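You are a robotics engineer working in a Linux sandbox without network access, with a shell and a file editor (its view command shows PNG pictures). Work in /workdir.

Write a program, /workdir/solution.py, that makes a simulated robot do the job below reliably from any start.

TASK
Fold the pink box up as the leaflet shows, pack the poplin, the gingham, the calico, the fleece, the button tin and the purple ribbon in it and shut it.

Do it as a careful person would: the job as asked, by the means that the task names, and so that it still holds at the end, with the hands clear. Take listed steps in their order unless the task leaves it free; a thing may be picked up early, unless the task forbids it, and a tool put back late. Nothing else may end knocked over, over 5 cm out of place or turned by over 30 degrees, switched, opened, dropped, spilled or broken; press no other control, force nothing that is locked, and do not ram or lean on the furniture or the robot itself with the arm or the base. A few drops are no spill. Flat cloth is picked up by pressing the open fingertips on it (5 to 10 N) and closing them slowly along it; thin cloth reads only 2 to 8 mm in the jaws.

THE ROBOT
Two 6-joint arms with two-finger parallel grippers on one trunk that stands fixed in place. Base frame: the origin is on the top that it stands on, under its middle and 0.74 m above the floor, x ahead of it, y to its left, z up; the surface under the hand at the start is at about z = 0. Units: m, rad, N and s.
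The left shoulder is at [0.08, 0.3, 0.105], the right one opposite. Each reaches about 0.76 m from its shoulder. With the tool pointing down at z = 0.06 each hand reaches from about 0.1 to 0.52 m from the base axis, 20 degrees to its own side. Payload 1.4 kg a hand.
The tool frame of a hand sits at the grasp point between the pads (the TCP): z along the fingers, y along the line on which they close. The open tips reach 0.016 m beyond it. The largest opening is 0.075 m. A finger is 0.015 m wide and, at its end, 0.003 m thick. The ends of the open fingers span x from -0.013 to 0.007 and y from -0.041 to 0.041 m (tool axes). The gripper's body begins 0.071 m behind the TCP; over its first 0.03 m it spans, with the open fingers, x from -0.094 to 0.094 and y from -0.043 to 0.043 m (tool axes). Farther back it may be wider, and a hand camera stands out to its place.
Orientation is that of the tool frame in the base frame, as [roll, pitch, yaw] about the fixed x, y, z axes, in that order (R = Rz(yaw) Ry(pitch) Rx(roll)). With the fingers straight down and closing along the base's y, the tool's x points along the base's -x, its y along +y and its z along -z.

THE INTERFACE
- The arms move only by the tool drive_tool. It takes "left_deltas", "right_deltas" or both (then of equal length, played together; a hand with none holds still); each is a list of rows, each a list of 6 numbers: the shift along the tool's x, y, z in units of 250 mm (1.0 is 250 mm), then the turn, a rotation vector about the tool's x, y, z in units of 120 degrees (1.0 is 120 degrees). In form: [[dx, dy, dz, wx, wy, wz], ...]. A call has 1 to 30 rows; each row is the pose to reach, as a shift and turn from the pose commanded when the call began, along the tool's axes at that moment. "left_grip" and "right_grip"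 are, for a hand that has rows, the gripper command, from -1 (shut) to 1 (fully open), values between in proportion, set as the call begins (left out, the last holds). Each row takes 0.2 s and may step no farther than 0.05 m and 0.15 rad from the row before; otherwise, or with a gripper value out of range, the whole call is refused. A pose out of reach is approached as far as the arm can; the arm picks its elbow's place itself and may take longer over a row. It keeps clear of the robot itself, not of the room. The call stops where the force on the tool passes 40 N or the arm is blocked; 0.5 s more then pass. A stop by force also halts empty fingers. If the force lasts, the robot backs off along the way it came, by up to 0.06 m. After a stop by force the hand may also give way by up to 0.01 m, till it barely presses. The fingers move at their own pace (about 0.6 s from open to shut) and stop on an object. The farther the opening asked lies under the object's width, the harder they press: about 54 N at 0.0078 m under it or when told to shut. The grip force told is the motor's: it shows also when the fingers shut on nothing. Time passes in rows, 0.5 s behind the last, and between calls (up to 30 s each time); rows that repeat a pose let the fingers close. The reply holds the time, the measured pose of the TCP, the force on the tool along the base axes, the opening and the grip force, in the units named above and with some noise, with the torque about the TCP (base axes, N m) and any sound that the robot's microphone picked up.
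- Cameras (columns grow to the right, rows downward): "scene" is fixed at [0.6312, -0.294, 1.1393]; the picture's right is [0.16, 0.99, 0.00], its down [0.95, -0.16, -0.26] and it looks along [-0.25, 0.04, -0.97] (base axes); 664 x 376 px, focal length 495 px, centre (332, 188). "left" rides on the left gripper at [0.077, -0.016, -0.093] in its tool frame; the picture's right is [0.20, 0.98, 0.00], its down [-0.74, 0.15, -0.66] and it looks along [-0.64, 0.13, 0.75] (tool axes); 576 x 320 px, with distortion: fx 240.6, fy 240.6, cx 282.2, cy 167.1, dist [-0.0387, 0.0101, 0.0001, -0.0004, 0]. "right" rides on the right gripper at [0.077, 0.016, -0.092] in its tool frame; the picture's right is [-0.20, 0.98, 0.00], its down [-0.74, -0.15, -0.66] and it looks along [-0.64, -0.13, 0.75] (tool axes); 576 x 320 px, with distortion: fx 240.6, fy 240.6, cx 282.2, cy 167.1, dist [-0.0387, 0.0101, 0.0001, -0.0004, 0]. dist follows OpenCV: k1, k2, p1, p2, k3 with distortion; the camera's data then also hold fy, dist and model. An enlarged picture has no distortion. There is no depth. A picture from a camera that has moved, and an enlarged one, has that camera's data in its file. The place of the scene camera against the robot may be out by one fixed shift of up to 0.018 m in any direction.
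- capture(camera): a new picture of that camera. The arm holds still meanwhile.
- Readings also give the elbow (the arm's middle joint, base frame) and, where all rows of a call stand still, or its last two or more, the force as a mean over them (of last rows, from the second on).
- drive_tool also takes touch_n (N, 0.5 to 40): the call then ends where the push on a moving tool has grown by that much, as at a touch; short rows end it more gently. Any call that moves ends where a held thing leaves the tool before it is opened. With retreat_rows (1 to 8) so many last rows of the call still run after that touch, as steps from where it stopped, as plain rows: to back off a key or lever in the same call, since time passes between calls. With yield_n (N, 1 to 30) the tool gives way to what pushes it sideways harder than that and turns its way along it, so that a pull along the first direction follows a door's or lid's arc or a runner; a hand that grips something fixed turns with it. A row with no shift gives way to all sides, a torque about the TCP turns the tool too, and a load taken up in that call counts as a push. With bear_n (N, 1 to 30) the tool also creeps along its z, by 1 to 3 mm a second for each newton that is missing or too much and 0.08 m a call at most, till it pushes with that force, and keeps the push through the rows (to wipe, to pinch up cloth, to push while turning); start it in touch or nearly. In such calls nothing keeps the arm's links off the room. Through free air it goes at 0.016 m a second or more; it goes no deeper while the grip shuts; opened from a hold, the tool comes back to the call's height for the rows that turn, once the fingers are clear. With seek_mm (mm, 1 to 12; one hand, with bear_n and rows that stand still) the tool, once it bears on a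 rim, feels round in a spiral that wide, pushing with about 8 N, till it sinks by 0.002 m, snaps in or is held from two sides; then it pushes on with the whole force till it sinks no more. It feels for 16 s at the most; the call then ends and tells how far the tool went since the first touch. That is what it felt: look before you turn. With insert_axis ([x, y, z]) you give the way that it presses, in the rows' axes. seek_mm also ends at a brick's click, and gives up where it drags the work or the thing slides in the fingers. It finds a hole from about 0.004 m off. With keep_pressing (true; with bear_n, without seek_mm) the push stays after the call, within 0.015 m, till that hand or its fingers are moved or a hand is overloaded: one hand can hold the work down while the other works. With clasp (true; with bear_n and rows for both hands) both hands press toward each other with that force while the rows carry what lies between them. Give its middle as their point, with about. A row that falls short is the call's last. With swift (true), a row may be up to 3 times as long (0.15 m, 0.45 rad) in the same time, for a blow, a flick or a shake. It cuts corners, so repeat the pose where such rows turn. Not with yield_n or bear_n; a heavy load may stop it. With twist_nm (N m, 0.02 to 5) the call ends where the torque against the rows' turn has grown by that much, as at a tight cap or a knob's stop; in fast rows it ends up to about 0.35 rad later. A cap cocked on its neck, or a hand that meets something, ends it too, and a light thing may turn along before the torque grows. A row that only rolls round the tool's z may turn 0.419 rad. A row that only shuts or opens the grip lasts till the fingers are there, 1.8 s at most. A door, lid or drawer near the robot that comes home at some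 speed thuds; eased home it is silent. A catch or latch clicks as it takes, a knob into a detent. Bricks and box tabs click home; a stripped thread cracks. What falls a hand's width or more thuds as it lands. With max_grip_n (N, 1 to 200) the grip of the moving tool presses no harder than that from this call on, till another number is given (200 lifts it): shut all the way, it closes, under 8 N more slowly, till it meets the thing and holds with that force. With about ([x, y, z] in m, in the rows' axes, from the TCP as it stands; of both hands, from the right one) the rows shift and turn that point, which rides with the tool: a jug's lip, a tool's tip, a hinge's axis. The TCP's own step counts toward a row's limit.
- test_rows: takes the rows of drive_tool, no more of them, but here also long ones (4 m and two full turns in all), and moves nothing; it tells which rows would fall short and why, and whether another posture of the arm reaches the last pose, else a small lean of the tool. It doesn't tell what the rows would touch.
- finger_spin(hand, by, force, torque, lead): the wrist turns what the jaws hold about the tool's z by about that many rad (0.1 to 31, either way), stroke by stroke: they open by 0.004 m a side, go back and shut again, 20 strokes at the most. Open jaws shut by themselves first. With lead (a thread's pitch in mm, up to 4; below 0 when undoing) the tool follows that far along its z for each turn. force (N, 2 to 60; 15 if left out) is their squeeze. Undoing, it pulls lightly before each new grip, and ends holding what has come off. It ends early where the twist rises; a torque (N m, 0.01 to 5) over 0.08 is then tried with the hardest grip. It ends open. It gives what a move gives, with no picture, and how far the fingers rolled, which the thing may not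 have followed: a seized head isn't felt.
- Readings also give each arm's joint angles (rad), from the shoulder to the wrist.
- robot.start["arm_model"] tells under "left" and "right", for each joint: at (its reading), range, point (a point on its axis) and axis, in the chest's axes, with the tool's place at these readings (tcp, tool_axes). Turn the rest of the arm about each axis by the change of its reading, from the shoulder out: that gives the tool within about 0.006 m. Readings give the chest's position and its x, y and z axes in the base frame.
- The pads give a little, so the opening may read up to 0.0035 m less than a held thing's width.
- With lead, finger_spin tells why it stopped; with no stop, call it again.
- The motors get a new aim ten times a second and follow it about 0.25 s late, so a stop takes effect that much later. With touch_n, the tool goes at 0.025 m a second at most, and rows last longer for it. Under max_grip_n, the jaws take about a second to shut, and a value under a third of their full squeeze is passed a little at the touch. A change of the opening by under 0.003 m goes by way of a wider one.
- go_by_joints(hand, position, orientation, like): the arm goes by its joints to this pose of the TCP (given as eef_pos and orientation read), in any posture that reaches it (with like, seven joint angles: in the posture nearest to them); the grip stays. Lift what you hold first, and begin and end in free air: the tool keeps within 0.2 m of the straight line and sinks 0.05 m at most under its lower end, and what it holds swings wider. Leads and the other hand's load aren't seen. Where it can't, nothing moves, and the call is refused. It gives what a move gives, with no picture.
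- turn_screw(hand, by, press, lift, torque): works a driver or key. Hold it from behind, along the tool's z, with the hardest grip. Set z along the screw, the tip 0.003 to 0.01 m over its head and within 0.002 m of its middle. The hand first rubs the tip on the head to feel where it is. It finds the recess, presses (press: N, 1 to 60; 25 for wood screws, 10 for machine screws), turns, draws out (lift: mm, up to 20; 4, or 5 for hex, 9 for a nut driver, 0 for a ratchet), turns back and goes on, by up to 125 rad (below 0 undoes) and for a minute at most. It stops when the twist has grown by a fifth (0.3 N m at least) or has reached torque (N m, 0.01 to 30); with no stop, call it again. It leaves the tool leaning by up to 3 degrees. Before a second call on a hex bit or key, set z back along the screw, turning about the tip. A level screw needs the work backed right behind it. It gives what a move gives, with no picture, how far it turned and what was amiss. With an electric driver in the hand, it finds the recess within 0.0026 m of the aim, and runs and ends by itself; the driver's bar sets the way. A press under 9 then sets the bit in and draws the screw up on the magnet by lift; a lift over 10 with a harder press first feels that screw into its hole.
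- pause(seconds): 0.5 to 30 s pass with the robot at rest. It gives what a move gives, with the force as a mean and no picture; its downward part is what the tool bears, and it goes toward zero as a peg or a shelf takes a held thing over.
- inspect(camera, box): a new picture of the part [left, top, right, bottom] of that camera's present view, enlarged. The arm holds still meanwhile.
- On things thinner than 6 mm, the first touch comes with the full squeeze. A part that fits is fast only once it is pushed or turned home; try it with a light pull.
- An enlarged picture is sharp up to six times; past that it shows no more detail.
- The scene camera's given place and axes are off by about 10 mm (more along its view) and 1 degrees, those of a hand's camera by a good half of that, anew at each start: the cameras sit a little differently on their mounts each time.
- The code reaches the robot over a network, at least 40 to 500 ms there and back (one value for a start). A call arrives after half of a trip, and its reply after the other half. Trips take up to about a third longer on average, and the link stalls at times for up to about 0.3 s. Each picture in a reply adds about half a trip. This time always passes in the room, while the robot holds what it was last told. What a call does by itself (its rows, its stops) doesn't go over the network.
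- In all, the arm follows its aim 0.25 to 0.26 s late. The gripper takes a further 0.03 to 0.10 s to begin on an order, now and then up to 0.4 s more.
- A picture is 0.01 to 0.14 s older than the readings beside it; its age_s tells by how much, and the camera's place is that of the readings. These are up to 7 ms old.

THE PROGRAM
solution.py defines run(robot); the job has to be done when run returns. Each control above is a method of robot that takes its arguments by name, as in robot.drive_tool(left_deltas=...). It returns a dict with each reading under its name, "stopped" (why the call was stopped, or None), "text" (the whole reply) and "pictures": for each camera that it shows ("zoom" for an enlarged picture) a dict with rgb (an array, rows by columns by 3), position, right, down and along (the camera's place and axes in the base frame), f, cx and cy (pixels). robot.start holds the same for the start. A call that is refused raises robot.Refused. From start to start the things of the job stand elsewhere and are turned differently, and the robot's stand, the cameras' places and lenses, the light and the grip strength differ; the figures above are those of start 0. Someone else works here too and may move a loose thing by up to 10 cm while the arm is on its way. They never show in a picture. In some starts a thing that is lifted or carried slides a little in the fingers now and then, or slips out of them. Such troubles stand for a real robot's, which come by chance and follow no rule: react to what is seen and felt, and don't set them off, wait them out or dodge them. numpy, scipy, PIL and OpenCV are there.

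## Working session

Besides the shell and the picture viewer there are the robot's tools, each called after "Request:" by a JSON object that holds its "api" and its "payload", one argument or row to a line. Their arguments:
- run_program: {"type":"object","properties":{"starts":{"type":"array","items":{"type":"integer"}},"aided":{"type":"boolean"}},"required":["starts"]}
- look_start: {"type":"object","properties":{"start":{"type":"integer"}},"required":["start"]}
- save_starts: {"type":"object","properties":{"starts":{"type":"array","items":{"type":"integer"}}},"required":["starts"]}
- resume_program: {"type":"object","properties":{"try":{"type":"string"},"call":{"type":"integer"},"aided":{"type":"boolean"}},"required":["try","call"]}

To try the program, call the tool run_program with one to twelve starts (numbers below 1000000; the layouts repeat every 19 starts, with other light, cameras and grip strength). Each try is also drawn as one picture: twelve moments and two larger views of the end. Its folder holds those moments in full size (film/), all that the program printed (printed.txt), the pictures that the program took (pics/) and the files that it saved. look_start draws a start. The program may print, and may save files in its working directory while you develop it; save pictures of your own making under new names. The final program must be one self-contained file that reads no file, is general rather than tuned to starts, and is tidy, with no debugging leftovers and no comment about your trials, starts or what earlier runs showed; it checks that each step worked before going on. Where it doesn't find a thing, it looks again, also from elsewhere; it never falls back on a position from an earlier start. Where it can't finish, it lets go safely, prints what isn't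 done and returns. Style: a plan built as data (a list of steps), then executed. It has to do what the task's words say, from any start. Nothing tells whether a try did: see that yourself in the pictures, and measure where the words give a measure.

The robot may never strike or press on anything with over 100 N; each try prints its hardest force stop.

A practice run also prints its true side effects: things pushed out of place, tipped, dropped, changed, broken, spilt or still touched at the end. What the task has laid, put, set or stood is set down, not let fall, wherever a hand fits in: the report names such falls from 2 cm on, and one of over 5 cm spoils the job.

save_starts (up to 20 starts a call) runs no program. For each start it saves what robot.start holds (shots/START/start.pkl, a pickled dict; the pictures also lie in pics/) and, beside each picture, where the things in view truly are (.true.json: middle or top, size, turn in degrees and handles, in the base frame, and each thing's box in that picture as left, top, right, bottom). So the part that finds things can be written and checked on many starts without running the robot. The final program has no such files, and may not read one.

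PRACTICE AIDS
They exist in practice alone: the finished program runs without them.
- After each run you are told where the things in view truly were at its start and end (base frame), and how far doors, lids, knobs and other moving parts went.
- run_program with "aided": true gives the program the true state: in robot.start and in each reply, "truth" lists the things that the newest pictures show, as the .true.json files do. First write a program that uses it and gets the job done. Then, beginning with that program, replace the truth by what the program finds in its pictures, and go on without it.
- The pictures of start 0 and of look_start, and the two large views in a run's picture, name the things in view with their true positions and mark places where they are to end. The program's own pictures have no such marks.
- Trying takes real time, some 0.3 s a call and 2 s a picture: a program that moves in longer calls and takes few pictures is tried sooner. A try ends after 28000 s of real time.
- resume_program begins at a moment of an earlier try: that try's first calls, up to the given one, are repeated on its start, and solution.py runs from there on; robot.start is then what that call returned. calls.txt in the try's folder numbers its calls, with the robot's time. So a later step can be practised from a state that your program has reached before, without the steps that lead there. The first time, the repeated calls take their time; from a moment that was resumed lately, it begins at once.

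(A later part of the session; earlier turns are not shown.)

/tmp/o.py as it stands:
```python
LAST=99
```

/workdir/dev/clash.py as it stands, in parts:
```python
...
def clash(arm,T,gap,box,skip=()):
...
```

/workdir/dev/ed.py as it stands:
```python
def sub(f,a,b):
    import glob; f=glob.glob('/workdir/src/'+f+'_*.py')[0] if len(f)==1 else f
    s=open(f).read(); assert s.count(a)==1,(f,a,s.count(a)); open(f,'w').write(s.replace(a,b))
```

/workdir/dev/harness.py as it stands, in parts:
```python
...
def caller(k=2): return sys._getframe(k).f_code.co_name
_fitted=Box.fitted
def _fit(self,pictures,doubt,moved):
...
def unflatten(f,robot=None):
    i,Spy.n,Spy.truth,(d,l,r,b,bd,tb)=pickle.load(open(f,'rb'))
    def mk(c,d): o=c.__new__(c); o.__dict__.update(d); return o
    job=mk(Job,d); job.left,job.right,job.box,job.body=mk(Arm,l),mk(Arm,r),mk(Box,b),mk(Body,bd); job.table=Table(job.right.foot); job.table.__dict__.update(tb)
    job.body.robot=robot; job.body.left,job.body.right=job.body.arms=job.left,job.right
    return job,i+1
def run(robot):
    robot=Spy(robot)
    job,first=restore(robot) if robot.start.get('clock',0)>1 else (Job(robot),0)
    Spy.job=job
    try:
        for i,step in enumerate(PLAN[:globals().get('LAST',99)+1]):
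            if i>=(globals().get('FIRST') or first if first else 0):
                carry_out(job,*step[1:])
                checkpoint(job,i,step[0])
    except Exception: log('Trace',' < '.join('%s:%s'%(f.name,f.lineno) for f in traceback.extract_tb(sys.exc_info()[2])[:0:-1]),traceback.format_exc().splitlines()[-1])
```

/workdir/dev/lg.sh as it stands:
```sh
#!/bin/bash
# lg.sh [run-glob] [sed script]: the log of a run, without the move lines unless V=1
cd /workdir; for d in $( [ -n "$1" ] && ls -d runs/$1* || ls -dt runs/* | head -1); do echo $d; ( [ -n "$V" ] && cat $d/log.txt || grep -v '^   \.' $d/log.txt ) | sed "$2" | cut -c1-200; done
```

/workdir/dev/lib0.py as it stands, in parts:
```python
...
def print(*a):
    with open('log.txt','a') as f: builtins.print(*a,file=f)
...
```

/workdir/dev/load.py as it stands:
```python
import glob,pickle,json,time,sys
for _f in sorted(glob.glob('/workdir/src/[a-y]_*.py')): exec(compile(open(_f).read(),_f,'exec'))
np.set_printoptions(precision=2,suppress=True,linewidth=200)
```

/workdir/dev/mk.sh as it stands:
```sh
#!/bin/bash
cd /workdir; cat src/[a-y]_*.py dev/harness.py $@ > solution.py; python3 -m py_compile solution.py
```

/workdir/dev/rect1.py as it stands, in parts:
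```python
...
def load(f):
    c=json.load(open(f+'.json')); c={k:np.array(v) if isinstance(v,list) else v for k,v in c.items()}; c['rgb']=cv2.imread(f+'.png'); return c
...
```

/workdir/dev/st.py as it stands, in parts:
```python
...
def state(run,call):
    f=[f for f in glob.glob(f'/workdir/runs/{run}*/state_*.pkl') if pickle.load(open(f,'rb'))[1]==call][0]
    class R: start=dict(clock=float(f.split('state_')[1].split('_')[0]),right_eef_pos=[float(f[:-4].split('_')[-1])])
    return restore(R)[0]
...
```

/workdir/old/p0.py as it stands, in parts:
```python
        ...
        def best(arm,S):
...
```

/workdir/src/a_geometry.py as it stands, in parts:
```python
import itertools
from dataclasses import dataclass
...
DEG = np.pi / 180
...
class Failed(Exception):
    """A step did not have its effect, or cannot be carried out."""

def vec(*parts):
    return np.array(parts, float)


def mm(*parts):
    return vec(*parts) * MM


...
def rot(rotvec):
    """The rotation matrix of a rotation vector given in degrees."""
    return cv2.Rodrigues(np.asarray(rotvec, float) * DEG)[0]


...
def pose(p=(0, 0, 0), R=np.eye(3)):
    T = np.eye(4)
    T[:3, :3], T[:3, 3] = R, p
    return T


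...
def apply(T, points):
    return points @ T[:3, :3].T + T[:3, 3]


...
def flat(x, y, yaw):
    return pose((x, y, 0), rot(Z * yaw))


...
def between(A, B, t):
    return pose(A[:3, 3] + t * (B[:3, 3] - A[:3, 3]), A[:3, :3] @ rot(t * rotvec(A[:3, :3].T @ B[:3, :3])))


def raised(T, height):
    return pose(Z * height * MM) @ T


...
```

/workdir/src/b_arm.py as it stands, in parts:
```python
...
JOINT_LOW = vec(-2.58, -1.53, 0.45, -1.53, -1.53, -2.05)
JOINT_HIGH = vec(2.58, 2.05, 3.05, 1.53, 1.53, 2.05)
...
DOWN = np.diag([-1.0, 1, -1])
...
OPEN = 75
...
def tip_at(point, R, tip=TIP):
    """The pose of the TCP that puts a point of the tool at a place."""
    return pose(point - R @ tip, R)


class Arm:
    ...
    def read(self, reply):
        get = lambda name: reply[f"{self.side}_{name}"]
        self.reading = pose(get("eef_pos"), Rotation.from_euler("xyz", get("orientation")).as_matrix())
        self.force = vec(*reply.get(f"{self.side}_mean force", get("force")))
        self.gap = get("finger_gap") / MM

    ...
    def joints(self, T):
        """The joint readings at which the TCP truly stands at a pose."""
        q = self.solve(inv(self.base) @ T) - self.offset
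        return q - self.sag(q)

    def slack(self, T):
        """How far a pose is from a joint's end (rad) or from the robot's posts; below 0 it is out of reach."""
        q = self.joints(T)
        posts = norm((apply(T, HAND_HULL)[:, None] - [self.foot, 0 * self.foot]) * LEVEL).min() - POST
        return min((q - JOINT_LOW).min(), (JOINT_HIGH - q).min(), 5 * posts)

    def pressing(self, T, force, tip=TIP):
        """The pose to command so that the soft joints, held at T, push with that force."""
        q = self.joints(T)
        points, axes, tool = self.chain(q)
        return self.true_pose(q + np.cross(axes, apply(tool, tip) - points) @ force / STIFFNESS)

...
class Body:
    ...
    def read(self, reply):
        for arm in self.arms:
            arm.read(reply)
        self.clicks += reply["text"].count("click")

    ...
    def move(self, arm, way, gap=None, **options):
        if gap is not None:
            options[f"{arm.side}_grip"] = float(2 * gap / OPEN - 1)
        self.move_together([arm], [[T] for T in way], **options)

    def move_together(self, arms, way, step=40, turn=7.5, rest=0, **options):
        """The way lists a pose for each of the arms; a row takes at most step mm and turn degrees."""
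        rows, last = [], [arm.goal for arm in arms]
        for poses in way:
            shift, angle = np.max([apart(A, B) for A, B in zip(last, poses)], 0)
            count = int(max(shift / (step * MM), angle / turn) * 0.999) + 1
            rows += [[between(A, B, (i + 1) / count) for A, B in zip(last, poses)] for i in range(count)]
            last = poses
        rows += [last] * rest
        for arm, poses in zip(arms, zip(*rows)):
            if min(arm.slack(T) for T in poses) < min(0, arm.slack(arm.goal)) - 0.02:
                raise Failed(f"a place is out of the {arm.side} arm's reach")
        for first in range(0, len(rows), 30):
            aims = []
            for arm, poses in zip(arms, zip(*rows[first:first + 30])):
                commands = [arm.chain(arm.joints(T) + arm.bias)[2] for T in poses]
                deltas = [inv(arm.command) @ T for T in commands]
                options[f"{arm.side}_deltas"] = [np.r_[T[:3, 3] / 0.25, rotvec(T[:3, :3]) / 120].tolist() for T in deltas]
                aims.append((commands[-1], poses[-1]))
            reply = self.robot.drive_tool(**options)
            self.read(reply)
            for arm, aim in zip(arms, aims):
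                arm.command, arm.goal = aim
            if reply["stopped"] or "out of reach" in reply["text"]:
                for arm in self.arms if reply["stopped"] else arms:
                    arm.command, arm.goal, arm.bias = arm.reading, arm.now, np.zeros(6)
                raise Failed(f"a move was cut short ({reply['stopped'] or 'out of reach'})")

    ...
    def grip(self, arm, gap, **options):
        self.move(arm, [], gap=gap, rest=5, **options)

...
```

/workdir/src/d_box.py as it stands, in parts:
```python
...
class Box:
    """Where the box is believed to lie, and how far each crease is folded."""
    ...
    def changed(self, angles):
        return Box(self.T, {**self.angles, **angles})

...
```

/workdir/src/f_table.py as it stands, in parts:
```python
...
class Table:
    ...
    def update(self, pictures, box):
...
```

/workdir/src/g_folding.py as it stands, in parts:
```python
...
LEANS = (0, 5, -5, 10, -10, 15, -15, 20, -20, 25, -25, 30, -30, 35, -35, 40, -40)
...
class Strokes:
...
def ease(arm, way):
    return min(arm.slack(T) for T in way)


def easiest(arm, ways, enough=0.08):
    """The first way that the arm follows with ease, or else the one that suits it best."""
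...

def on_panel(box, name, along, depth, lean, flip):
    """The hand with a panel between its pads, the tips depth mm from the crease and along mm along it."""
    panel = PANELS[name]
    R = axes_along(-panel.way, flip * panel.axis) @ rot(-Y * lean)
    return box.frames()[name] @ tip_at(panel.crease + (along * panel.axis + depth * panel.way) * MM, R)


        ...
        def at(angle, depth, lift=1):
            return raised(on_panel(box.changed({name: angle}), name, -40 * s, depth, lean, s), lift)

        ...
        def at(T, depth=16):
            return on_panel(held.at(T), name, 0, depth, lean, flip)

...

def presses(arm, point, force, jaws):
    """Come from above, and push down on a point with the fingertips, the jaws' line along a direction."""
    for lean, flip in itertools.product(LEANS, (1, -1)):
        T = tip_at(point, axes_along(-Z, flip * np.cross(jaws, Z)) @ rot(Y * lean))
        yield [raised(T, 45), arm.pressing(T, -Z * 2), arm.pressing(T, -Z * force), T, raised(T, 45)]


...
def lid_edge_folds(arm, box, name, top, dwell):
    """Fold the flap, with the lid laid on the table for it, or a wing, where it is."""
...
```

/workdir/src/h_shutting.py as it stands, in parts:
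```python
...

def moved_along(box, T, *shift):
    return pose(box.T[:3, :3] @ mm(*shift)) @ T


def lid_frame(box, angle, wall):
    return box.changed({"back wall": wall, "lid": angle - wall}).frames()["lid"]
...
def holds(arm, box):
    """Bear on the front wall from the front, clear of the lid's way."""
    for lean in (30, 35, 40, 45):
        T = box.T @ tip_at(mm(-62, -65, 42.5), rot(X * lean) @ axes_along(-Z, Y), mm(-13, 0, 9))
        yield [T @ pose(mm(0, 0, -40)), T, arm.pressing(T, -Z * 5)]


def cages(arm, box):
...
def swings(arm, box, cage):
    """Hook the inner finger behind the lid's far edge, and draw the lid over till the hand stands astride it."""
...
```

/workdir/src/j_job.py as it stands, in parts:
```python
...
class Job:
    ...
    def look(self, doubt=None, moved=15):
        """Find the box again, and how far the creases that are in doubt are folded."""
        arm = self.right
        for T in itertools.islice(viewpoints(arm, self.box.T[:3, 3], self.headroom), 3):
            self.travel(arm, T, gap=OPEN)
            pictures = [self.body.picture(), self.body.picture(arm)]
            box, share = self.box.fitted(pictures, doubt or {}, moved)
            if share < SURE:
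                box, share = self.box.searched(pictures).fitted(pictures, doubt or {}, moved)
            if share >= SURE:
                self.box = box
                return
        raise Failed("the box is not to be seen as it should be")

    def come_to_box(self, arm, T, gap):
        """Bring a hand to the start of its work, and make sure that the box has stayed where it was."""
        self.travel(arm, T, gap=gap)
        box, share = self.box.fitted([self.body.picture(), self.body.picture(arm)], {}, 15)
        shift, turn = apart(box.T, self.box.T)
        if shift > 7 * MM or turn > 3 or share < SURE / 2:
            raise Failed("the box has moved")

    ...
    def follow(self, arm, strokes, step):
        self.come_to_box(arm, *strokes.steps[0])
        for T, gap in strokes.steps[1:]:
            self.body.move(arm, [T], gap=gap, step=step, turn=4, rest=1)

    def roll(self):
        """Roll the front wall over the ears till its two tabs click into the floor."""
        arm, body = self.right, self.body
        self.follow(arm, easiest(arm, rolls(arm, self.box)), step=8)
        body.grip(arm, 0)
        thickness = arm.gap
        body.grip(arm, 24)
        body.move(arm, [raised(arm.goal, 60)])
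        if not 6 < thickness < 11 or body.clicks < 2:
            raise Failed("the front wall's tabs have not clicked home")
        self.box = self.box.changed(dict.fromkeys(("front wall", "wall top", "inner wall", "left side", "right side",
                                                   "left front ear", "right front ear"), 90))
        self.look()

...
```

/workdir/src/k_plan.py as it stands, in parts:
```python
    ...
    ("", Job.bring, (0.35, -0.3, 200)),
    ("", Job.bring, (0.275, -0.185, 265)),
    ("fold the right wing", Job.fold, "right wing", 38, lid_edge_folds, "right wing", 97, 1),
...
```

```bash
cd /workdir && python3 - <<'EOF'
exec(open('dev/ed.py').read())
sub('a','''def vec(*parts):''','''class Slipped(Failed):
    """What was between the jaws has left them."""


def vec(*parts):''')
sub('b','''                raise Failed(f"a move was cut short''','''                if "left the tool" in reply["text"]:
                    raise Slipped("something has slipped from the jaws")
                raise Failed(f"a move was cut short''')
sub('j','''            self.body.move(arm, [T], gap=gap, step=step, turn=4, rest=1)
''','''            with contextlib.suppress(Slipped):      # card that only brushes both pads counts as held
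                self.body.move(arm, [T], gap=gap, step=step, turn=4, rest=1)
''')
sub('a','import itertools','import contextlib\nimport itertools')
EOF
echo "WATCH=('follow','roll','seat_wall')" > /tmp/o.py; dev/mk.sh /tmp/o.py
```

```text
(no output)
```

Request:
{"api": "resume_program", "payload": {
  "try": "073_start0",
  "call": 342,
  "aided": true
}}

```text
start 0: the program ran to its end; ended at 828 s after 54 calls; force stops 0; side effects: none; picture: runs/075_start0/film.png
truly, at the start (base frame, m): pink box middle [0.357, -0.29, 0.002], turned -179.0 degrees; poplin middle [0.311, 0.153, 0.016], turned -5.0 degrees; pink box inside top [0.357, -0.292, 0.003], turned -179.0 degrees; gingham middle [0.421, 0.137, 0.016], turned -10.0 degrees; calico middle [0.3, 0.076, 0.016], turned -11.0 degrees; fleece middle [0.411, 0.06, 0.016], turned -6.0 degrees; button tin middle [0.296, -0.003, 0.017], turned -8.0 degrees; purple ribbon middle [0.395, -0.016, 0.017], turned -8.0 degrees; pink box left side middle [0.479, -0.289, 0.002], turned to 0.0 degrees (shut 90.0, open 0.0); pink box back wall middle [0.358, -0.382, 0.002], turned to -0.0 degrees (shut 90.0, open 0.0); pink box front wall middle [0.356, -0.199, 0.002], turned to -0.0 degrees (shut 90.0, open 0.0); pink box left back ear middle [0.479, -0.379, 0.002], turned to 0.0 degrees (shut 90.0, open 0.0); pink box left front ear middle [0.477, -0.197, 0.002], turned to 0.0 degrees (shut 90.0, open 0.0); pink box wall top middle [0.356, -0.176, 0.002], turned to -0.0 degrees (shut 90.0, open 0.0); pink box inner wall middle [0.356, -0.154, 0.002], turned to 0.0 degrees (shut 90.0, open 0.0); pink box right side middle [0.236, -0.292, 0.002], turned to 0.0 degrees (shut 90.0, open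 0.0)
truly, at the end (base frame, m): pink box middle [0.355, -0.409, 0.002], turned -169.0 degrees; poplin middle [0.311, 0.153, 0.016], turned -5.0 degrees; pink box inside top [0.355, -0.41, 0.003], turned -169.0 degrees; gingham middle [0.421, 0.137, 0.016], turned -10.0 degrees; calico middle [0.3, 0.076, 0.016], turned -11.0 degrees; fleece middle [0.411, 0.06, 0.016], turned -6.0 degrees; button tin middle [0.296, -0.003, 0.017], turned -8.0 degrees; purple ribbon middle [0.395, -0.016, 0.017], turned -8.0 degrees; pink box wall top middle [0.341, -0.341, 0.041], turned to 76.8 degrees (shut 90.0, open 0.0); pink box inner wall middle [0.342, -0.345, 0.023], turned to 101.9 degrees (shut 90.0, open 0.0); pink box front wall middle [0.341, -0.338, 0.021], turned to 89.4 degrees (shut 90.0, open 0.0); pink box right side middle [0.255, -0.429, 0.021], turned to 88.7 degrees (shut 90.0, open 0.0); pink box left side middle [0.455, -0.389, 0.021], turned to 88.6 degrees (shut 90.0, open 0.0); pink box back wall middle [0.373, -0.498, 0.002], turned to -0.0 degrees (shut 90.0, open 0.0); pink box right back ear middle [0.266, -0.518, 0.021], turned to -16.8 degrees (shut 90.0, open 0.0); pink box left back ear middle [0.478, -0.475, 0.021], turned to -15.1 degrees (shut 90.0, open 0.0)
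truly, parts that move: pink box left side turns from 90 (shut) to 0 (open) degrees: 0 at the start, 0 to 90.3 on the way, 88.6 at the end; pink box back wall turns from 90 (shut) to 0 (open) degrees: -0 at the start, -0.8 to 0.1 on the way, -0 at the end; pink box front wall turns from 90 (shut) to 0 (open) degrees: -0 at the start, -0 to 89.9 on the way, 89.4 at the end; pink box left back ear turns from 90 (shut) to 0 (open) degrees: 0 at the start, -15.2 to 0 on the way, -15.1 at the end; pink box left front ear turns from 90 (shut) to 0 (open) degrees: 0 at the start, 0 to 89.4 on the way, 89.4 at the end; pink box wall top turns from 90 (shut) to 0 (open) degrees: -0 at the start, -0 to 98.1 on the way, 76.8 at the end; pink box inner wall turns from 90 (shut) to 0 (open) degrees: 0 at the start, 0 to 108.3 on the way, 101.9 at the end; pink box right side turns from 90 (shut) to 0 (open) degrees: 0 at the start, 0 to 90.2 on the way, 88.7 at the end
```

```bash
cd /workdir && V=1 dev/lg.sh "" 's/ [LR][FB]E-*[0-9]*//g;s/ [LR]S[0-9]*//g;/chk/s/|.*//;/^== 15/q';  dev/lg.sh "" '1,/^== 15/d;s/ [LR]FE[0-9]*//g;s/ [LR]S[0-9]*//g;s/ [FI]W[0-9]*//g;/chk/s/E.*//'
```

```text
runs/075_start0
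resumed 073_start0/state_768.0_0.3116.pkl 768.0
  way rolls right 1 0.08
  chk 346 0.84 d2/0.0 E[362 -414 -169.7] 
   . 349 follow r tip (-1 -125 87) lag (1 -2 5) F (-2 -1 2) gap 49.9 T[354 -406 -169.0 0] FW47 WT43
   . 352 follow r tip (-1 -115 86) lag (2 -9 9) F (0 -2 2) gap 49.9 T[354 -406 -169.0 0] FW47 WT53 IW3
   . 355 follow r tip (-1 -98 81) lag (2 -9 11) F (0 -2 4) gap 49.6 T[354 -406 -169.0 0] FW50 WT68 IW6
   . 358 follow r tip (-1 -76 76) lag (3 -9 11) F (0 -0 3) gap 49.9 T[354 -406 -169.0 0] FW68 WT73 IW7
   . 361 follow r tip (-1 -63 64) lag (0 -5 7) F (-1 0 3) gap 49.9 T[354 -406 -169.0 0] FW84 WT76 IW7
   . 364 follow r tip (-2 -63 54) lag (-2 -1 7) F (-2 0 3) gap 49.9 T[354 -406 -169.0 0] FW86 WT82 IW9
   . 367 follow r tip (-2 -64 38) lag (-6 3 7) F (-2 1 3) gap 49.9 T[354 -406 -169.0 0] FW88 WT96 IW9
   . 370 follow r tip (-2 -66 31) lag (-7 6 11) F (-0 1 5) gap 49.9 T[354 -406 -169.0 0] FW88 WT98 IW14
   . 373 follow r tip (-1 -61 24) lag (-6 2 13) F (-1 0 7) gap 40.0 T[353 -402 -169.0 0] FW89 WT98 IW25
   . 376 follow r tip (-1 -60 10) lag (-5 2 9) F (-1 0 4) gap 38.7 T[353 -399 -169.0 0] FW89 WT98 IW28
   . 379 follow r tip (-0 -62 3) lag (-5 -0 9) F (-0 0 5) gap 38.4 T[352 -397 -169.0 0] FW90 WT98 IW29
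   . 382 follow r tip (-0 -62 3) lag (-3 -1 4) F (-1 -1 5) gap 29.5 T[353 -403 -169.0 0] FW86 WT72 IW80
STOP 383 stopped in row 2 (right hand): the held thing left the tool; the commanded pose is now the measured one
FAILED 383 move_together something has slipped from the jaws
   . 385 follow r tip (-0 -63 3) lag (0 0 0) F (0 -0 -1) gap 20.5 T[353 -407 -169.0 0] FW88 WT81 IW82
   . 388 follow r tip (-1 -63 3) lag (-2 3 2) F (0 -1 1) gap 14.9 T[354 -409 -169.0 0] FW89 WT73 IW98
   . 391 follow r tip (-1 -65 3) lag (-2 3 2) F (-0 1 1) gap 10.2 T[354 -409 -169.0 0] FW90 WT70 IW108
   . 392 grip r tip (-1 -65 3) lag (-2 3 2) F (-1 1 1) gap 8.4 T[355 -409 -169.0 1] FW90 WT72 IW108
   . 393 grip r tip (-1 -65 3) lag (-1 3 2) F (-1 0 0) gap 24.5 T[355 -409 -169.0 0] FW89 WT77 IW102
   . 396 roll r tip (3 -65 61) lag (2 3 -1) F (-1 -1 -1) gap 24.5 T[355 -409 -169.0 0] FW89 WT77 IW102
FAILED 396 roll the front wall's tabs have not clicked home
Trace roll:1256 < carry_out:1351 <run_path>.Failed: the front wall's tabs have not clicked home
runs/075_start0
```

```bash
cd /workdir && grep -h -B2 -A2 "click" runs/0[3-5]*/log.txt | sed 's/ [LR][FB]E-*[0-9]*//g;s/ [LR]S[0-9]*//g;s/M \[[^]]*\]//;s/T\[\[.*\]//' | cut -c1-170 | tail -24
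```

```text
STOP 289 stopped in row 3 (right hand): the held thing left the tool; the commanded pose is now the measured one
(-58, 3, 14, 1) r tip [ -0.4 -60.    3.4] err [-0.4  5.   0.4] [ 1.2 -0.2 -0. ] F [-0.9  0.4  1.4]  gap 14.5  FW89 WT79 IW100
NOTE 292 heard: click, click
(-63, 3, 9, 1) r tip [ -0.6 -63.6   3.4] err [-0.6  3.9  0.4] [ 0.6 -0.1  0. ] F [-1.2  1.3  2.4]  gap 9.7  FW89 WT81 IW99
squeezed r tip [ -0.5 -64.1   3.3] err [-1.3  3.7  1.7] [0.7 0.2 0. ] F [-0.6  0.9  1.7]  gap 8.5  FW90 WT82 IW99
```

```bash
cd /workdir && python3 - <<'EOF'
exec(open('dev/ed.py').read())
sub('j','''        if not 6 < thickness < 11 or body.clicks < 2:
            raise Failed("the front wall's tabs have not clicked home")
''','''        if not 6 < thickness < 11:
            raise Failed("the front wall does not lie round the ears")
''')
sub('j','"""Roll the front wall over the ears till its two tabs click into the floor."""','"""Roll the front wall over the ears, down to the floor."""')
sub('j','''        arm = self.right
        way = easiest(arm, presses(arm, apply(self.box.T, mm(0, -68, 42)), 15, self.box.T[:3, 0]))
        self.come_to_box(arm, way[0], OPEN)
        self.body.move(arm, way[1:3], step=10, rest=10)
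        self.body.move(arm, way[3:], step=15)
        self.look()
''','''        """Push the rolled wall down till both of its tabs have clicked into the floor."""
        arm = self.right
        for force in (15, 19, 23):
            way = easiest(arm, presses(arm, apply(self.box.T, mm(0, -68, 42)), force, self.box.T[:3, 0]))
            self.come_to_box(arm, way[0], OPEN)
            self.body.move(arm, way[1:3], step=10, rest=10)
            self.body.move(arm, way[3:], step=15)
            self.look()
            if self.body.clicks >= 2:
                return
        raise Failed("the front wall's tabs have not clicked home")
''')
EOF
echo "WATCH=('seat_wall',)" > /tmp/o.py; dev/mk.sh /tmp/o.py
```

```text
(no output)
```

Request:
{"api": "resume_program", "payload": {
  "try": "073_start0",
  "call": 342,
  "aided": true
}}

```text
start 0: the program ran to its end; ended at 872 s after 69 calls; force stops 0; side effects: none; picture: runs/076_start0/film.png
truly, at the start (base frame, m): pink box middle [0.357, -0.29, 0.002], turned -179.0 degrees; poplin middle [0.311, 0.153, 0.016], turned -5.0 degrees; pink box inside top [0.357, -0.292, 0.003], turned -179.0 degrees; gingham middle [0.421, 0.137, 0.016], turned -10.0 degrees; calico middle [0.3, 0.076, 0.016], turned -11.0 degrees; fleece middle [0.411, 0.06, 0.016], turned -6.0 degrees; button tin middle [0.296, -0.003, 0.017], turned -8.0 degrees; purple ribbon middle [0.395, -0.016, 0.017], turned -8.0 degrees; pink box left side middle [0.479, -0.289, 0.002], turned to 0.0 degrees (shut 90.0, open 0.0); pink box back wall middle [0.358, -0.382, 0.002], turned to -0.0 degrees (shut 90.0, open 0.0); pink box front wall middle [0.356, -0.199, 0.002], turned to -0.0 degrees (shut 90.0, open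 0.0); pink box left back ear middle [0.479, -0.379, 0.002], turned to 0.0 degrees (shut 90.0, open 0.0); pink box left front ear middle [0.477, -0.197, 0.002], turned to 0.0 degrees (shut 90.0, open 0.0); pink box wall top middle [0.356, -0.176, 0.002], turned to -0.0 degrees (shut 90.0, open 0.0); pink box inner wall middle [0.356, -0.154, 0.002], turned to 0.0 degrees (shut 90.0, open 0.0); pink box right side middle [0.236, -0.292, 0.002], turned to 0.0 degrees (shut 90.0, open 0.0)
truly, at the end (base frame, m): pink box middle [0.355, -0.408, 0.002], turned -169.0 degrees; poplin middle [0.311, 0.153, 0.016], turned -5.0 degrees; pink box inside top [0.355, -0.41, 0.003], turned -169.0 degrees; gingham middle [0.421, 0.137, 0.016], turned -10.0 degrees; calico middle [0.3, 0.076, 0.016], turned -11.0 degrees; fleece middle [0.411, 0.06, 0.016], turned -6.0 degrees; button tin middle [0.296, -0.003, 0.017], turned -8.0 degrees; purple ribbon middle [0.395, -0.016, 0.017], turned -8.0 degrees; pink box wall top middle [0.342, -0.341, 0.042], turned to 71.0 degrees (shut 90.0, open 0.0); pink box inner wall middle [0.343, -0.345, 0.024], turned to 104.6 degrees (shut 90.0, open 0.0); pink box front wall middle [0.341, -0.338, 0.021], turned to 89.3 degrees (shut 90.0, open 0.0); pink box right side middle [0.255, -0.428, 0.021], turned to 87.9 degrees (shut 90.0, open 0.0); pink box left side middle [0.455, -0.388, 0.021], turned to 87.9 degrees (shut 90.0, open 0.0); pink box back wall middle [0.373, -0.498, 0.002], turned to -0.1 degrees (shut 90.0, open 0.0); pink box right back ear middle [0.266, -0.517, 0.021], turned to -16.8 degrees (shut 90.0, open 0.0); pink box left back ear middle [0.478, -0.475, 0.021], turned to -15.1 degrees (shut 90.0, open 0.0)
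truly, parts that move: pink box left side turns from 90 (shut) to 0 (open) degrees: 0 at the start, 0 to 90.3 on the way, 87.9 at the end; pink box back wall turns from 90 (shut) to 0 (open) degrees: -0 at the start, -0.3 to 0.2 on the way, -0.1 at the end; pink box front wall turns from 90 (shut) to 0 (open) degrees: -0 at the start, -0 to 89.9 on the way, 89.3 at the end; pink box left back ear turns from 90 (shut) to 0 (open) degrees: 0 at the start, -15.2 to 0 on the way, -15.1 at the end; pink box left front ear turns from 90 (shut) to 0 (open) degrees: 0 at the start, 0 to 92.2 on the way, 89.5 at the end; pink box wall top turns from 90 (shut) to 0 (open) degrees: -0 at the start, -0 to 98.1 on the way, 71 at the end; pink box inner wall turns from 90 (shut) to 0 (open) degrees: 0 at the start, 0 to 109.5 on the way, 104.6 at the end; pink box right side turns from 90 (shut) to 0 (open) degrees: 0 at the start, 0 to 90.3 on the way, 87.9 at the end
```

```bash
cd /workdir && V=1 dev/lg.sh "" '1,/^== 14/d;s/ [LR][FB]E-*[0-9]*//g;s/ [LR]S[0-9]*//g;/chk/s/|.*//;/^== 15/q';  dev/lg.sh "" '1,/^== 15/d;s/ [LR]FE[0-9]*//g;s/ [LR]S[0-9]*//g;s/ [FI]W[0-9]*//g;/chk/s/E.*//'
```

```text
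runs/076_start0
  way presses right 1 0.31
  chk 373 0.88 d1/0.1 E[361 -416 -169.4] 
   . 376 seat_wall r tip (2 -68 42) lag (-14 -3 23) F (1 0 15) gap 74.7 T[355 -408 -169.0 0] FW90 WT71 IW107
   . 379 seat_wall r tip (0 -69 84) lag (0 -1 -3) F (-0 0 -1) gap 75.0 T[355 -408 -169.0 0] FW90 WT71 IW107
 fit 383 0.90 d1/0.1 E[362 -415 -169.6] | T[355 -408 -169.0 0] FW90 WT71 IW107
  way presses right 1 0.31
  chk 387 0.87 d1/0.0 E[362 -416 -169.6] 
   . 390 seat_wall r tip (3 -67 41) lag (-17 -3 29) F (2 -0 17) gap 74.7 T[355 -408 -169.0 0] FW89 WT71 IW106
   . 393 seat_wall r tip (0 -68 85) lag (0 -0 -2) F (1 -1 -1) gap 75.0 T[355 -408 -169.0 0] FW89 WT71 IW106
 fit 397 0.91 d0/0.0 E[363 -415 -169.6] | T[355 -408 -169.0 0] FW89 WT71 IW106
  way presses right 1 0.31
  chk 401 0.88 d1/0.1 E[362 -416 -169.5] 
   . 404 seat_wall r tip (3 -67 41) lag (-22 -4 35) F (2 -0 21) gap 74.7 T[355 -408 -169.0 0] FW89 WT71 IW105
   . 407 seat_wall r tip (0 -69 85) lag (0 -1 -2) F (0 0 -1) gap 75.0 T[355 -408 -169.0 0] FW89 WT71 IW105
 fit 411 0.91 d0/0.0 E[362 -415 -169.5] | T[355 -408 -169.0 0] FW89 WT71 IW105
FAILED 411 seat_wall the front wall's tabs have not clicked home
Trace seat_wall:1272 < carry_out:1356 <run_path>.Failed: the front wall's tabs have not clicked home
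runs/076_start0
```

```bash
cd /workdir && grep "== 14" runs/076*/log.txt; python3 - <<'EOF'
exec(open('dev/ed.py').read())
sub('j','''        """Push the rolled wall down till both of its tabs have clicked into the floor."""
        arm = self.right
        for force in (15, 19, 23):
            way = easiest(arm, presses(arm, apply(self.box.T, mm(0, -68, 42)), force, self.box.T[:3, 0]))
            self.come_to_box(arm, way[0], OPEN)
            self.body.move(arm, way[1:3], step=10, rest=10)
            self.body.move(arm, way[3:], step=15)
            self.look()
            if self.body.clicks >= 2:
                return
        raise Failed("the front wall's tabs have not clicked home")
''','''        """Stroke down the rolled wall with a light grip, till both of its tabs have clicked into the floor."""
        arm, body = self.right, self.body
        above, high, low = easiest(arm, wall_strokes(arm, self.box))
        self.come_to_box(arm, above, 30)
        for squeeze in (5, 8, 12):
            body.move(arm, [high], step=15)
            with contextlib.suppress(Slipped):
                body.grip(arm, 0, max_grip_n=squeeze)
                body.move(arm, [low], step=6, rest=5)
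            body.grip(arm, 24, max_grip_n=200)
            if body.clicks >= 2:
                break
        body.move(arm, [high, above], step=15)
        self.look()
        if body.clicks < 2:
            raise Failed("the front wall's tabs have not clicked home")
''')
sub('g','''def presses(arm, point''','''def wall_strokes(arm, box):
    for lean, flip in itertools.product(LEANS, (-1, 1)):
        T = moved_along(box, on_panel(box, "front wall", 0, 14, lean, flip), 0, 3.3, 0)
        yield [raised(T, 45), T, arm.pressing(raised(T, -8), -Z * 13)]


def presses(arm, point''')
sub('h','''def moved_along(box, T, *shift):
    return pose(box.T[:3, :3] @ mm(*shift)) @ T


''','')
sub('g','def on_panel(','''def moved_along(box, T, *shift):
    return pose(box.T[:3, :3] @ mm(*shift)) @ T


def on_panel(''')
EOF
echo "WATCH=('seat_wall',)" > /tmp/o.py; dev/mk.sh /tmp/o.py
```

```text
== 14 roll the front wall in call 369 t 815.4
```

Request:
{"api": "resume_program", "payload": {
  "try": "076_start0",
  "call": 369,
  "aided": true
}}

```text
start 0: the program ran to its end; ended at 1245 s after 188 calls; force stops 0; side effects: none; picture: runs/077_start0/film.png
truly, at the start (base frame, m): pink box middle [0.357, -0.29, 0.002], turned -179.0 degrees; poplin middle [0.311, 0.153, 0.016], turned -5.0 degrees; pink box inside top [0.357, -0.292, 0.003], turned -179.0 degrees; gingham middle [0.421, 0.137, 0.016], turned -10.0 degrees; calico middle [0.3, 0.076, 0.016], turned -11.0 degrees; fleece middle [0.411, 0.06, 0.016], turned -6.0 degrees; button tin middle [0.296, -0.003, 0.017], turned -8.0 degrees; purple ribbon middle [0.395, -0.016, 0.017], turned -8.0 degrees; pink box left side middle [0.479, -0.289, 0.002], turned to 0.0 degrees (shut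 90.0, open 0.0); pink box back wall middle [0.358, -0.382, 0.002], turned to -0.0 degrees (shut 90.0, open 0.0); pink box front wall middle [0.356, -0.199, 0.002], turned to -0.0 degrees (shut 90.0, open 0.0); pink box left back ear middle [0.479, -0.379, 0.002], turned to 0.0 degrees (shut 90.0, open 0.0); pink box left front ear middle [0.477, -0.197, 0.002], turned to 0.0 degrees (shut 90.0, open 0.0); pink box wall top middle [0.356, -0.176, 0.002], turned to -0.0 degrees (shut 90.0, open 0.0); pink box inner wall middle [0.356, -0.154, 0.002], turned to 0.0 degrees (shut 90.0, open 0.0); pink box right side middle [0.236, -0.292, 0.002], turned to 0.0 degrees (shut 90.0, open 0.0)
truly, at the end (base frame, m): pink box middle [0.267, -0.183, 0.002], turned -94.0 degrees; poplin middle [0.311, 0.153, 0.016], turned -5.0 degrees; pink box inside top [0.269, -0.183, 0.003], turned -94.0 degrees; gingham middle [0.421, 0.137, 0.016], turned -10.0 degrees; calico middle [0.3, 0.076, 0.016], turned -11.0 degrees; fleece middle [0.411, 0.06, 0.016], turned -6.0 degrees; button tin middle [0.296, -0.003, 0.017], turned -8.0 degrees; purple ribbon middle [0.395, -0.016, 0.017], turned -8.0 degrees; pink box right side middle [0.261, -0.285, 0.021], turned to 88.4 degrees (shut 90.0, open 0.0); pink box wall top middle [0.199, -0.179, 0.041], turned to 81.6 degrees (shut 90.0, open 0.0); pink box right back ear middle [0.331, -0.267, 0.021], turned to 87.5 degrees (shut 90.0, open 0.0); pink box inner wall middle [0.203, -0.179, 0.022], turned to 97.2 degrees (shut 90.0, open 0.0); pink box front wall middle [0.196, -0.178, 0.021], turned to 89.3 degrees (shut 90.0, open 0.0); pink box right lid wing middle [0.414, -0.298, 0.073], turned to 51.3 degrees (shut 90.0, open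 0.0); pink box back wall middle [0.355, -0.188, 0.013], turned to 34.8 degrees (shut 90.0, open 0.0); pink box lid middle [0.425, -0.193, 0.062], turned to 0.4 degrees (shut 90.0, open 0.0)
truly, parts that move: pink box left side turns from 90 (shut) to 0 (open) degrees: 0 at the start, 0 to 90.3 on the way, 88.4 at the end; pink box back wall turns from 90 (shut) to 0 (open) degrees: -0 at the start, -0.5 to 77.1 on the way, 34.8 at the end; pink box front wall turns from 90 (shut) to 0 (open) degrees: -0 at the start, -0 to 90 on the way, 89.3 at the end; pink box left back ear turns from 90 (shut) to 0 (open) degrees: 0 at the start, -15.2 to 146.8 on the way, 86.7 at the end; pink box left front ear turns from 90 (shut) to 0 (open) degrees: 0 at the start, 0 to 89.5 on the way, 89.5 at the end; pink box wall top turns from 90 (shut) to 0 (open) degrees: -0 at the start, -0 to 98.1 on the way, 81.6 at the end; pink box inner wall turns from 90 (shut) to 0 (open) degrees: 0 at the start, 0 to 110.5 on the way, 97.2 at the end; pink box right side turns from 90 (shut) to 0 (open) degrees: 0 at the start, 0 to 90.3 on the way, 88.4 at the end
```

```bash
cd /workdir && V=1 dev/lg.sh "" 's/ [LR][FB]E-*[0-9]*//g;s/ [LR]S[0-9]*//g;/chk/s/|.*//;/^== 15/q';  dev/lg.sh "" '1,/^== 15/d;s/ [LR]FE[0-9]*//g;s/ [LR]S[0-9]*//g;s/ [FI]W[0-9]*//g;/chk/s/E.*//'
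```

```text
runs/077_start0
resumed 076_start0/state_815.4_0.3136.pkl 815.4
  way wall_strokes right 1 0.40
  chk 373 0.86 d1/0.0 E[362 -415 -169.5] 
   . 376 seat_wall r tip (-1 -67 17) lag (-1 1 1) F (0 0 2) gap 30.4 T[355 -408 -169.0 0] FW90 WT70 IW108
   . 377 grip r tip (-0 -68 15) lag (-0 1 -1) F (-0 0 0) gap 9.0 T[355 -410 -169.0 0] FW90 WT70 IW110
NOTE 378 heard: click, click
   . 380 seat_wall r tip (-1 -69 3) lag (-4 4 14) F (-0 0 9) gap 9.3 T[355 -409 -169.0 0] FW90 WT82 IW98
   . 381 grip r tip (-0 -69 4) lag (-3 4 16) F (0 -0 -0) gap 24.2 T[354 -409 -169.0 0] FW89 WT82 IW97
   . 384 seat_wall r tip (2 -70 58) lag (2 -2 -3) F (1 0 -1) gap 24.2 T[354 -409 -169.0 0] FW89 WT82 IW97
 fit 388 0.89 d1/0.3 E[362 -417 -169.8] | T[354 -409 -169.0 0] FW89 WT82 IW97
== 15 seat the front wall call 389 t 847.9
runs/077_start0
  way carries right 1 0.19
  chk 394 0.82 d2/0.1 
 fit 404 0.88 d4/0.1 E[384 -332 150.1] | T[375 -325 151.0 0] WT82 RBE-17
== 16  call 405 t 881.8
  way ear_folds right 1 0.32
  chk 409 0.87 d1/0.2 
 fit 421 0.91 d19/8.0 E[381 -313 158.2] RBE89 | T[372 -307 159.0 0] WT82 RBE86
== 17 turn the right back ear in call 422 t 927.9
  way ear_folds right 2 0.22
  chk 426 0.82 d1/0.2 
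 fit 438 0.91 d14/4.9 E[391 -304 153.3] LBE89 | T[382 -297 154.0 0] WT82 RBE86
== 18 turn the left back ear in call 439 t 974.8
  way carries right 1 0.09
  chk 443 0.84 d1/0.2 
 fit 453 0.90 d3/0.9 E[424 -307 138.9] | T[415 -300 139.0 0] WT82 LBE88 RBE86
== 19  call 454 t 1001.8
  way back_wall_bends right 1 0.25
  chk 458 0.89 d1/0.1 
 fit 469 0.87 d1/0.2 E[424 -308 138.7] BW37 | T[415 -300 139.0 0] WT82 RBE88 BW36
== 20 raise the back wall call 470 t 1044.4
  way lid_edge_folds right 15 0.11
  chk 474 0.88 d1/0.0 
 fit 485 0.86 d1/0.1 E[425 -307 138.8] FL85 | T[417 -299 139.0 0] WT82 LBE87 RBE88 BW36 FL90
== 21 fold the flap call 486 t 1091.5
  way carries right 4 0.19
  chk 490 0.90 d0/0.2 
 fit 501 0.91 d1/0.1 E[349 -300 -160.1] | T[340 -293 -159.0 0] WT82 LBE87 RBE88 BW36
== 22  call 502 t 1125.8
  way carries right 2 0.21
  chk 506 0.93 d1/0.1 
 fit 516 0.90 d2/0.2 E[277 -185 -94.8] | T[268 -179 -94.0 0] WT82 RBE88 BW36
== 23  call 517 t 1153.7
  way lid_edge_folds right 1 0.32
  chk 521 0.81 d1/0.0 
 fit 532 0.90 d3/0.6 E[277 -182 -94.2] RW56 | T[267 -176 -94.0 0] WT82 LBE87 RBE88 BW35 RW51
== 24 fold the right wing call 533 t 1188.1
  way lid_edge_folds left 2 0.14
  chk 539 0.80 d2/0.1 
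 fit 552 0.90 d7/0.3 E[277 -189 -94.5] LW57 | T[267 -183 -94.0 0] WT82 RBE88 BW35 RW51
== 25 fold the left wing call 553 t 1241.2
 fit 557 0.91 d1/0.4 E[276 -189 -94.1] BW35 LID-1 LW58 RW56 | T[267 -183 -94.0 0] WT82 RBE88 BW35 RW51
  way cages left 1 0.46
FAILED 557 easiest the work is out of the right arm's reach
Trace easiest:812 < easiest:1440 < tuck_wings:1302 < carry_out:1367 <run_path>.Failed: the work is out of the right arm's reach
```

```bash
cd /workdir && cat > dev/off.py <<'EOF'
exec(open('/workdir/dev/load.py').read())
import os
_h=open('/workdir/dev/harness.py').read(); exec(_h[:_h.index('_fitted=Box.fitted')]); exec(_h[_h.index('def why'):_h.index('def run(')])
def log(*a): print(*a)
def state(run,call):
    f=[f for f in glob.glob(f'/workdir/runs/{run}*/state_*.pkl') if pickle.load(open(f,'rb'))[1]==call][0]; return unflatten(f)[0]
def why(arm,Ts):
    o=[]
    for T in Ts:
        q=arm.joints(T); m=np.minimum(q-JOINT_LOW,JOINT_HIGH-q); s=arm.slack(T); o.append((round(float(s),2),'post' if s<m.min()-1e-9 else 'J%d'%(m.argmin()+1),len(o)))
    return min(o)
exec(open('/workdir/dev/clash.py').read())
EOF
python3 - <<'EOF'
exec(open('dev/off.py').read())
j=state('077',553)
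for c in cages(j.right,j.box): print(c.lean,c.flip,why(j.right,c), j.right.joints(c.start))
for y,yaw in ((-.12,265),(-.15,265),(-.185,265),(-.185,255),(-.23,265),(-.23,255),(-.23,245),(-.27,265),(-.27,255),(-.27,245),(-.27,235)):
  for x in (.26,.29,.32):
    b=j.box.at(flat(x,y,yaw)); best=lambda arm,ws:max(why(arm,w) for w in ws)[:2]
    c=max(cages(j.right,b),key=lambda c:ease(j.right,c))
    print(x,y,yaw,'cR',best(j.right,cages(j.right,b)),'cL',best(j.left,cages(j.left,b)),'hold',best(j.left,holds(j.left,b)),'sw',best(j.right,swings(j.right,b,c)),'LW',best(j.left,lid_edge_folds(j.left,b.changed({'left wing':0}),'left wing',97,1)))
EOF
```

```text
0 -1 (-1.02, 'J6', 9) [-0.17 -0.6   2.37  1.29 -0.35 -2.97]
0 1 (0.01, 'post', 9) [-0.23 -0.25  2.17  1.17 -0.35  0.11]
10 -1 (-0.85, 'J6', 9) [-0.09 -0.82  2.48  1.19 -0.3  -2.83]
10 1 (-0.04, 'post', 9) [-0.22 -0.44  2.28  1.06 -0.33  0.17]
20 -1 (-0.6, 'J6', 9) [ 0.07 -1.04  2.58  1.11 -0.17 -2.64]
20 1 (-0.04, 'post', 9) [-0.2  -0.64  2.39  0.97 -0.29  0.25]
0.26 -0.12 265 cR (0.18, 'post') cL (0.35, 'post') hold (0.13, 'post') sw (-0.29, 'J6') LW (0.75, 'J3')
0.29 -0.12 265 cR (0.23, 'post') cL (0.47, 'post') hold (0.26, 'post') sw (0.22, 'post') LW (0.83, 'J4')
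0.32 -0.12 265 cR (0.34, 'post') cL (0.54, 'post') hold (0.2, 'J6') sw (0.37, 'post') LW (0.81, 'J5')
0.26 -0.15 265 cR (0.02, 'post') cL (0.37, 'post') hold (0.15, 'post') sw (0.04, 'post') LW (0.72, 'J4')
0.29 -0.15 265 cR (0.14, 'post') cL (0.48, 'post') hold (0.28, 'J6') sw (0.17, 'post') LW (0.76, 'J5')
0.32 -0.15 265 cR (0.27, 'post') cL (0.55, 'post') hold (0.22, 'J6') sw (0.31, 'post') LW (0.78, 'J3')
0.26 -0.185 265 cR (-0.07, 'post') cL (0.43, 'post') hold (0.23, 'post') sw (-0.03, 'post') LW (0.71, 'J5')
0.29 -0.185 265 cR (0.07, 'post') cL (0.47, 'post') hold (0.33, 'J6') sw (0.12, 'post') LW (0.67, 'J5')
0.32 -0.185 265 cR (0.22, 'post') cL (0.57, 'post') hold (0.23, 'J6') sw (0.27, 'post') LW (0.68, 'J3')
0.26 -0.185 255 cR (-0.02, 'post') cL (0.42, 'J4') hold (0.14, 'J6') sw (-0.37, 'J6') LW (0.75, 'J5')
0.29 -0.185 255 cR (0.05, 'post') cL (0.53, 'J4') hold (0.04, 'J6') sw (0.08, 'post') LW (0.78, 'J3')
0.32 -0.185 255 cR (0.18, 'post') cL (0.62, 'post') hold (-0.05, 'J6') sw (0.22, 'post') LW (0.74, 'J4')
0.26 -0.23 265 cR (-0.07, 'post') cL (0.48, 'post') hold (0.36, 'J4') sw (0.02, 'post') LW (0.54, 'J5')
0.29 -0.23 265 cR (0.07, 'post') cL (0.52, 'J6') hold (0.33, 'J6') sw (0.15, 'post') LW (0.57, 'J3')
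0.32 -0.23 265 cR (0.22, 'post') cL (0.55, 'J4') hold (0.24, 'J6') sw (0.29, 'post') LW (0.53, 'J4')
0.26 -0.23 255 cR (-0.16, 'post') cL (0.49, 'J4') hold (0.14, 'J6') sw (-0.11, 'post') LW (0.67, 'J5')
0.29 -0.23 255 cR (-0.01, 'post') cL (0.58, 'post') hold (0.05, 'J6') sw (0.04, 'post') LW (0.6, 'J3')
0.32 -0.23 255 cR (0.14, 'post') cL (0.56, 'J3') hold (-0.03, 'J6') sw (0.19, 'post') LW (0.64, 'J4')
0.26 -0.23 245 cR (-0.11, 'post') cL (0.5, 'post') hold (-0.13, 'J6') sw (-0.42, 'J6') LW (0.68, 'J3')
0.29 -0.23 245 cR (-0.02, 'J6') cL (0.59, 'J4') hold (-0.21, 'J6') sw (-0.4, 'J6') LW (0.72, 'J4')
0.32 -0.23 245 cR (0.11, 'post') cL (0.48, 'J3') hold (-0.28, 'J6') sw (0.14, 'post') LW (0.63, 'J4')
0.26 -0.27 265 cR (-0.01, 'post') cL (0.42, 'J4') hold (0.21, 'J4') sw (0.09, 'post') LW (0.42, 'J3')
0.29 -0.27 265 cR (0.14, 'post') cL (0.32, 'J3') hold (0.31, 'J4') sw (0.22, 'post') LW (0.4, 'J4')
0.32 -0.27 265 cR (0.19, 'J4') cL (0.19, 'J3') hold (0.25, 'J6') sw (0.31, 'J4') LW (0.43, 'J3')
0.26 -0.27 255 cR (-0.11, 'post') cL (0.44, 'J3') hold (0.14, 'J6') sw (-0.01, 'post') LW (0.5, 'J3')
0.29 -0.27 255 cR (0.03, 'post') cL (0.32, 'J3') hold (0.06, 'J6') sw (0.11, 'post') LW (0.51, 'J4')
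0.32 -0.27 255 cR (0.18, 'post') cL (0.15, 'J6') hold (-0.01, 'J6') sw (0.24, 'post') LW (0.46, 'J3')
0.26 -0.27 245 cR (-0.18, 'post') cL (0.4, 'J3') hold (-0.12, 'J6') sw (-0.14, 'post') LW (0.57, 'J4')
0.29 -0.27 245 cR (-0.05, 'post') cL (0.24, 'J3') hold (-0.19, 'J6') sw (-0.01, 'post') LW (0.56, 'J3')
0.32 -0.27 245 cR (0.1, 'post') cL (-0.07, 'J6') hold (-0.26, 'J6') sw (0.14, 'post') LW (0.57, 'J3')
0.26 -0.27 235 cR (-0.16, 'post') cL (0.27, 'J3') hold (-0.36, 'J6') sw (-0.45, 'J6') LW (0.61, 'J3')
0.29 -0.27 235 cR (-0.02, 'post') cL (0.0, 'J3') hold (-0.43, 'J6') sw (-0.41, 'J6') LW (0.63, 'J3')
0.32 -0.27 235 cR (0.07, 'post') cL (-0.22, 'J3') hold (-0.49, 'J6') sw (0.1, 'post') LW (0.49, 'J3')
```

```bash
cd /workdir && sed -i 's/(0.275, -0.185, 265)/(0.31, -0.17, 268)/' src/k_plan.py && cat > /tmp/e.py <<'EOF'
exec(open('dev/off.py').read())
j=state('077',553); N=['poplin','gingham','calico','fleece','button tin','purple ribbon']
def item_way(P,Q,lean,spin):
    H=tip_at(Z*(.004+abs(np.sin(lean*DEG))*.006),rot(Z*spin)@rot(Y*lean)@DOWN); up=lambda W,z: pose(Z*(z-W[2,3]))@W
    return [P@H]+[between(up(P,.048),up(Q,.048),t)@H for t in np.linspace(0,1,6)]+[Q@H]
def can(arm,P,Q,rnd):
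    for l in (0,-10,10,-20,20,-30,30):
        for s in (0,180):
            for t in (0,180):
                P2,Q2=P,Q@pose(R=rot(Z*t))
                if rnd: f=lambda W:pose(W[:3,3],rot(Z*np.arctan2(*(W[:2,3]-arm.foot[:2])[::-1])/DEG)); P2,Q2=f(P),f(Q)
                if all(arm.slack(T)>.04 for T in item_way(P2,Q2,l,s)): return str(abs(l)//10)
    return '.'
for s in range(19):
    th={}
    for c in ('scene','left','right'):
        d=json.load(open(f'shots/{s}/pics/000_{c}.true.json')); d=d if isinstance(d,list) else d['things']
        th.update({t['name']:t for t in d})
    have=[n for n in N if n in th]; ps=np.array([th[n]['centre'] for n in have])
    # board: items +-50 mm
    pts=(ps[:,None,:2]+.055*np.array([[np.cos(a),np.sin(a)] for a in np.arange(0,6.3,.3)])).reshape(-1,2); m=abs(pts[:,0]-.31)<.1
    y=min(-.15,pts[m,1].min()-.125); B=flat(.31,y,268); o=[]
    for n in N:
        if n not in th: o.append('?'*15); continue
        P=flat(*th[n]['centre'][:2],th[n]['yaw'])@pose(Z*.008); r=n in N[4:]
        o.append(can(j.right,P,B@pose(mm(0,5,3),rot(Z*90)),r)+can(j.right,P,B@pose(mm(45,5,3)),r)+' '+''.join(can(j.left,P,B@pose(mm(x,5,3),rot(Z*90)),r) for x in (-58,0,58))+' '+''.join(can(j.left,P,B@pose(mm(x,30,3)),r) for x in (-45,45)))
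    print('%2d %.2f'%(s,y),' | '.join(o))
EOF
python3 /tmp/e.py
```

```text
 0 -0.20 11 1.. 2. | .3 2.. 2. | 00 2.. 2. | 22 2.. 2. | 00 23. 2. | 00 23. 2.
 1 -0.22 11 1.. 3. | 00 1.. 3. | 11 1.. 3. | 00 1.. 3. | 11 23. 3. | 00 23. 3.
 2 -0.17 33 12. 2. | 00 13. 2. | 11 12. 2. | 00 13. 2. | 00 123 23 | 00 123 23
 3 -0.20 11 13. 3. | 00 13. 3. | 22 2.. 3. | 00 13. 3. | 33 23. 2. | 11 23. 2.
 4 -0.15 00 11. 13 | 22 113 13 | 00 11. 13 | 33 113 13 | 11 123 13 | 33 123 13
 5 -0.19 ??????????????? | 31 2.. 2. | 00 13. 2. | 11 2.. 2. | 00 23. 2. | 00 23. 2.
 6 -0.15 11 113 13 | .. 113 13 | 00 113 13 | 33 113 13 | 00 123 13 | 22 123 13
 7 -0.15 .. 11. 13 | .. 11. 13 | 11 11. 13 | .. 13. 13 | 00 123 13 | 00 123 13
 8 -0.15 00 11. 13 | 22 11. 13 | 11 11. 13 | .. 11. 13 | 33 123 13 | .. 123 13
 9 -0.29 21 ... .. | 00 ... .. | 22 ... .. | 00 ... .. | 00 3.. .. | 00 3.. ..
10 -0.20 11 1.. 3. | 00 2.. 3. | 11 13. 3. | 00 1.. 3. | 11 23. 2. | ???????????????
11 -0.21 00 2.. 3. | 00 1.. 3. | 00 2.. 3. | 00 1.. 3. | 22 23. 2. | 22 23. 2.
12 -0.27 00 ... .. | 00 ... .. | 00 ... .. | 00 ... .. | 00 3.. .. | 00 3.. ..
13 -0.23 .. 3.. 3. | 11 2.. 3. | 00 3.. 3. | 00 2.. 3. | 00 23. 3. | 00 23. 3.
14 -0.15 .. 113 13 | 11 113 13 | .. 113 13 | 11 113 13 | ??????????????? | 22 12. 1.
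15 -0.15 .. 11. 23 | .. 11. 23 | 00 11. 23 | 00 13. 23 | 00 123 23 | 00 123 23
16 -0.17 00 13. 2. | 00 13. 2. | .2 13. 2. | .. 13. 2. | 33 123 23 | 33 123 23
17 -0.22 11 1.. 3. | 00 3.. 3. | 11 1.. 3. | 00 1.. 3. | 11 23. 3. | 00 23. 3.
18 -0.16 00 11. 2. | 11 11. 2. | 00 11. 2. | 11 11. 2. | 11 123 23 | 22 123 23
```

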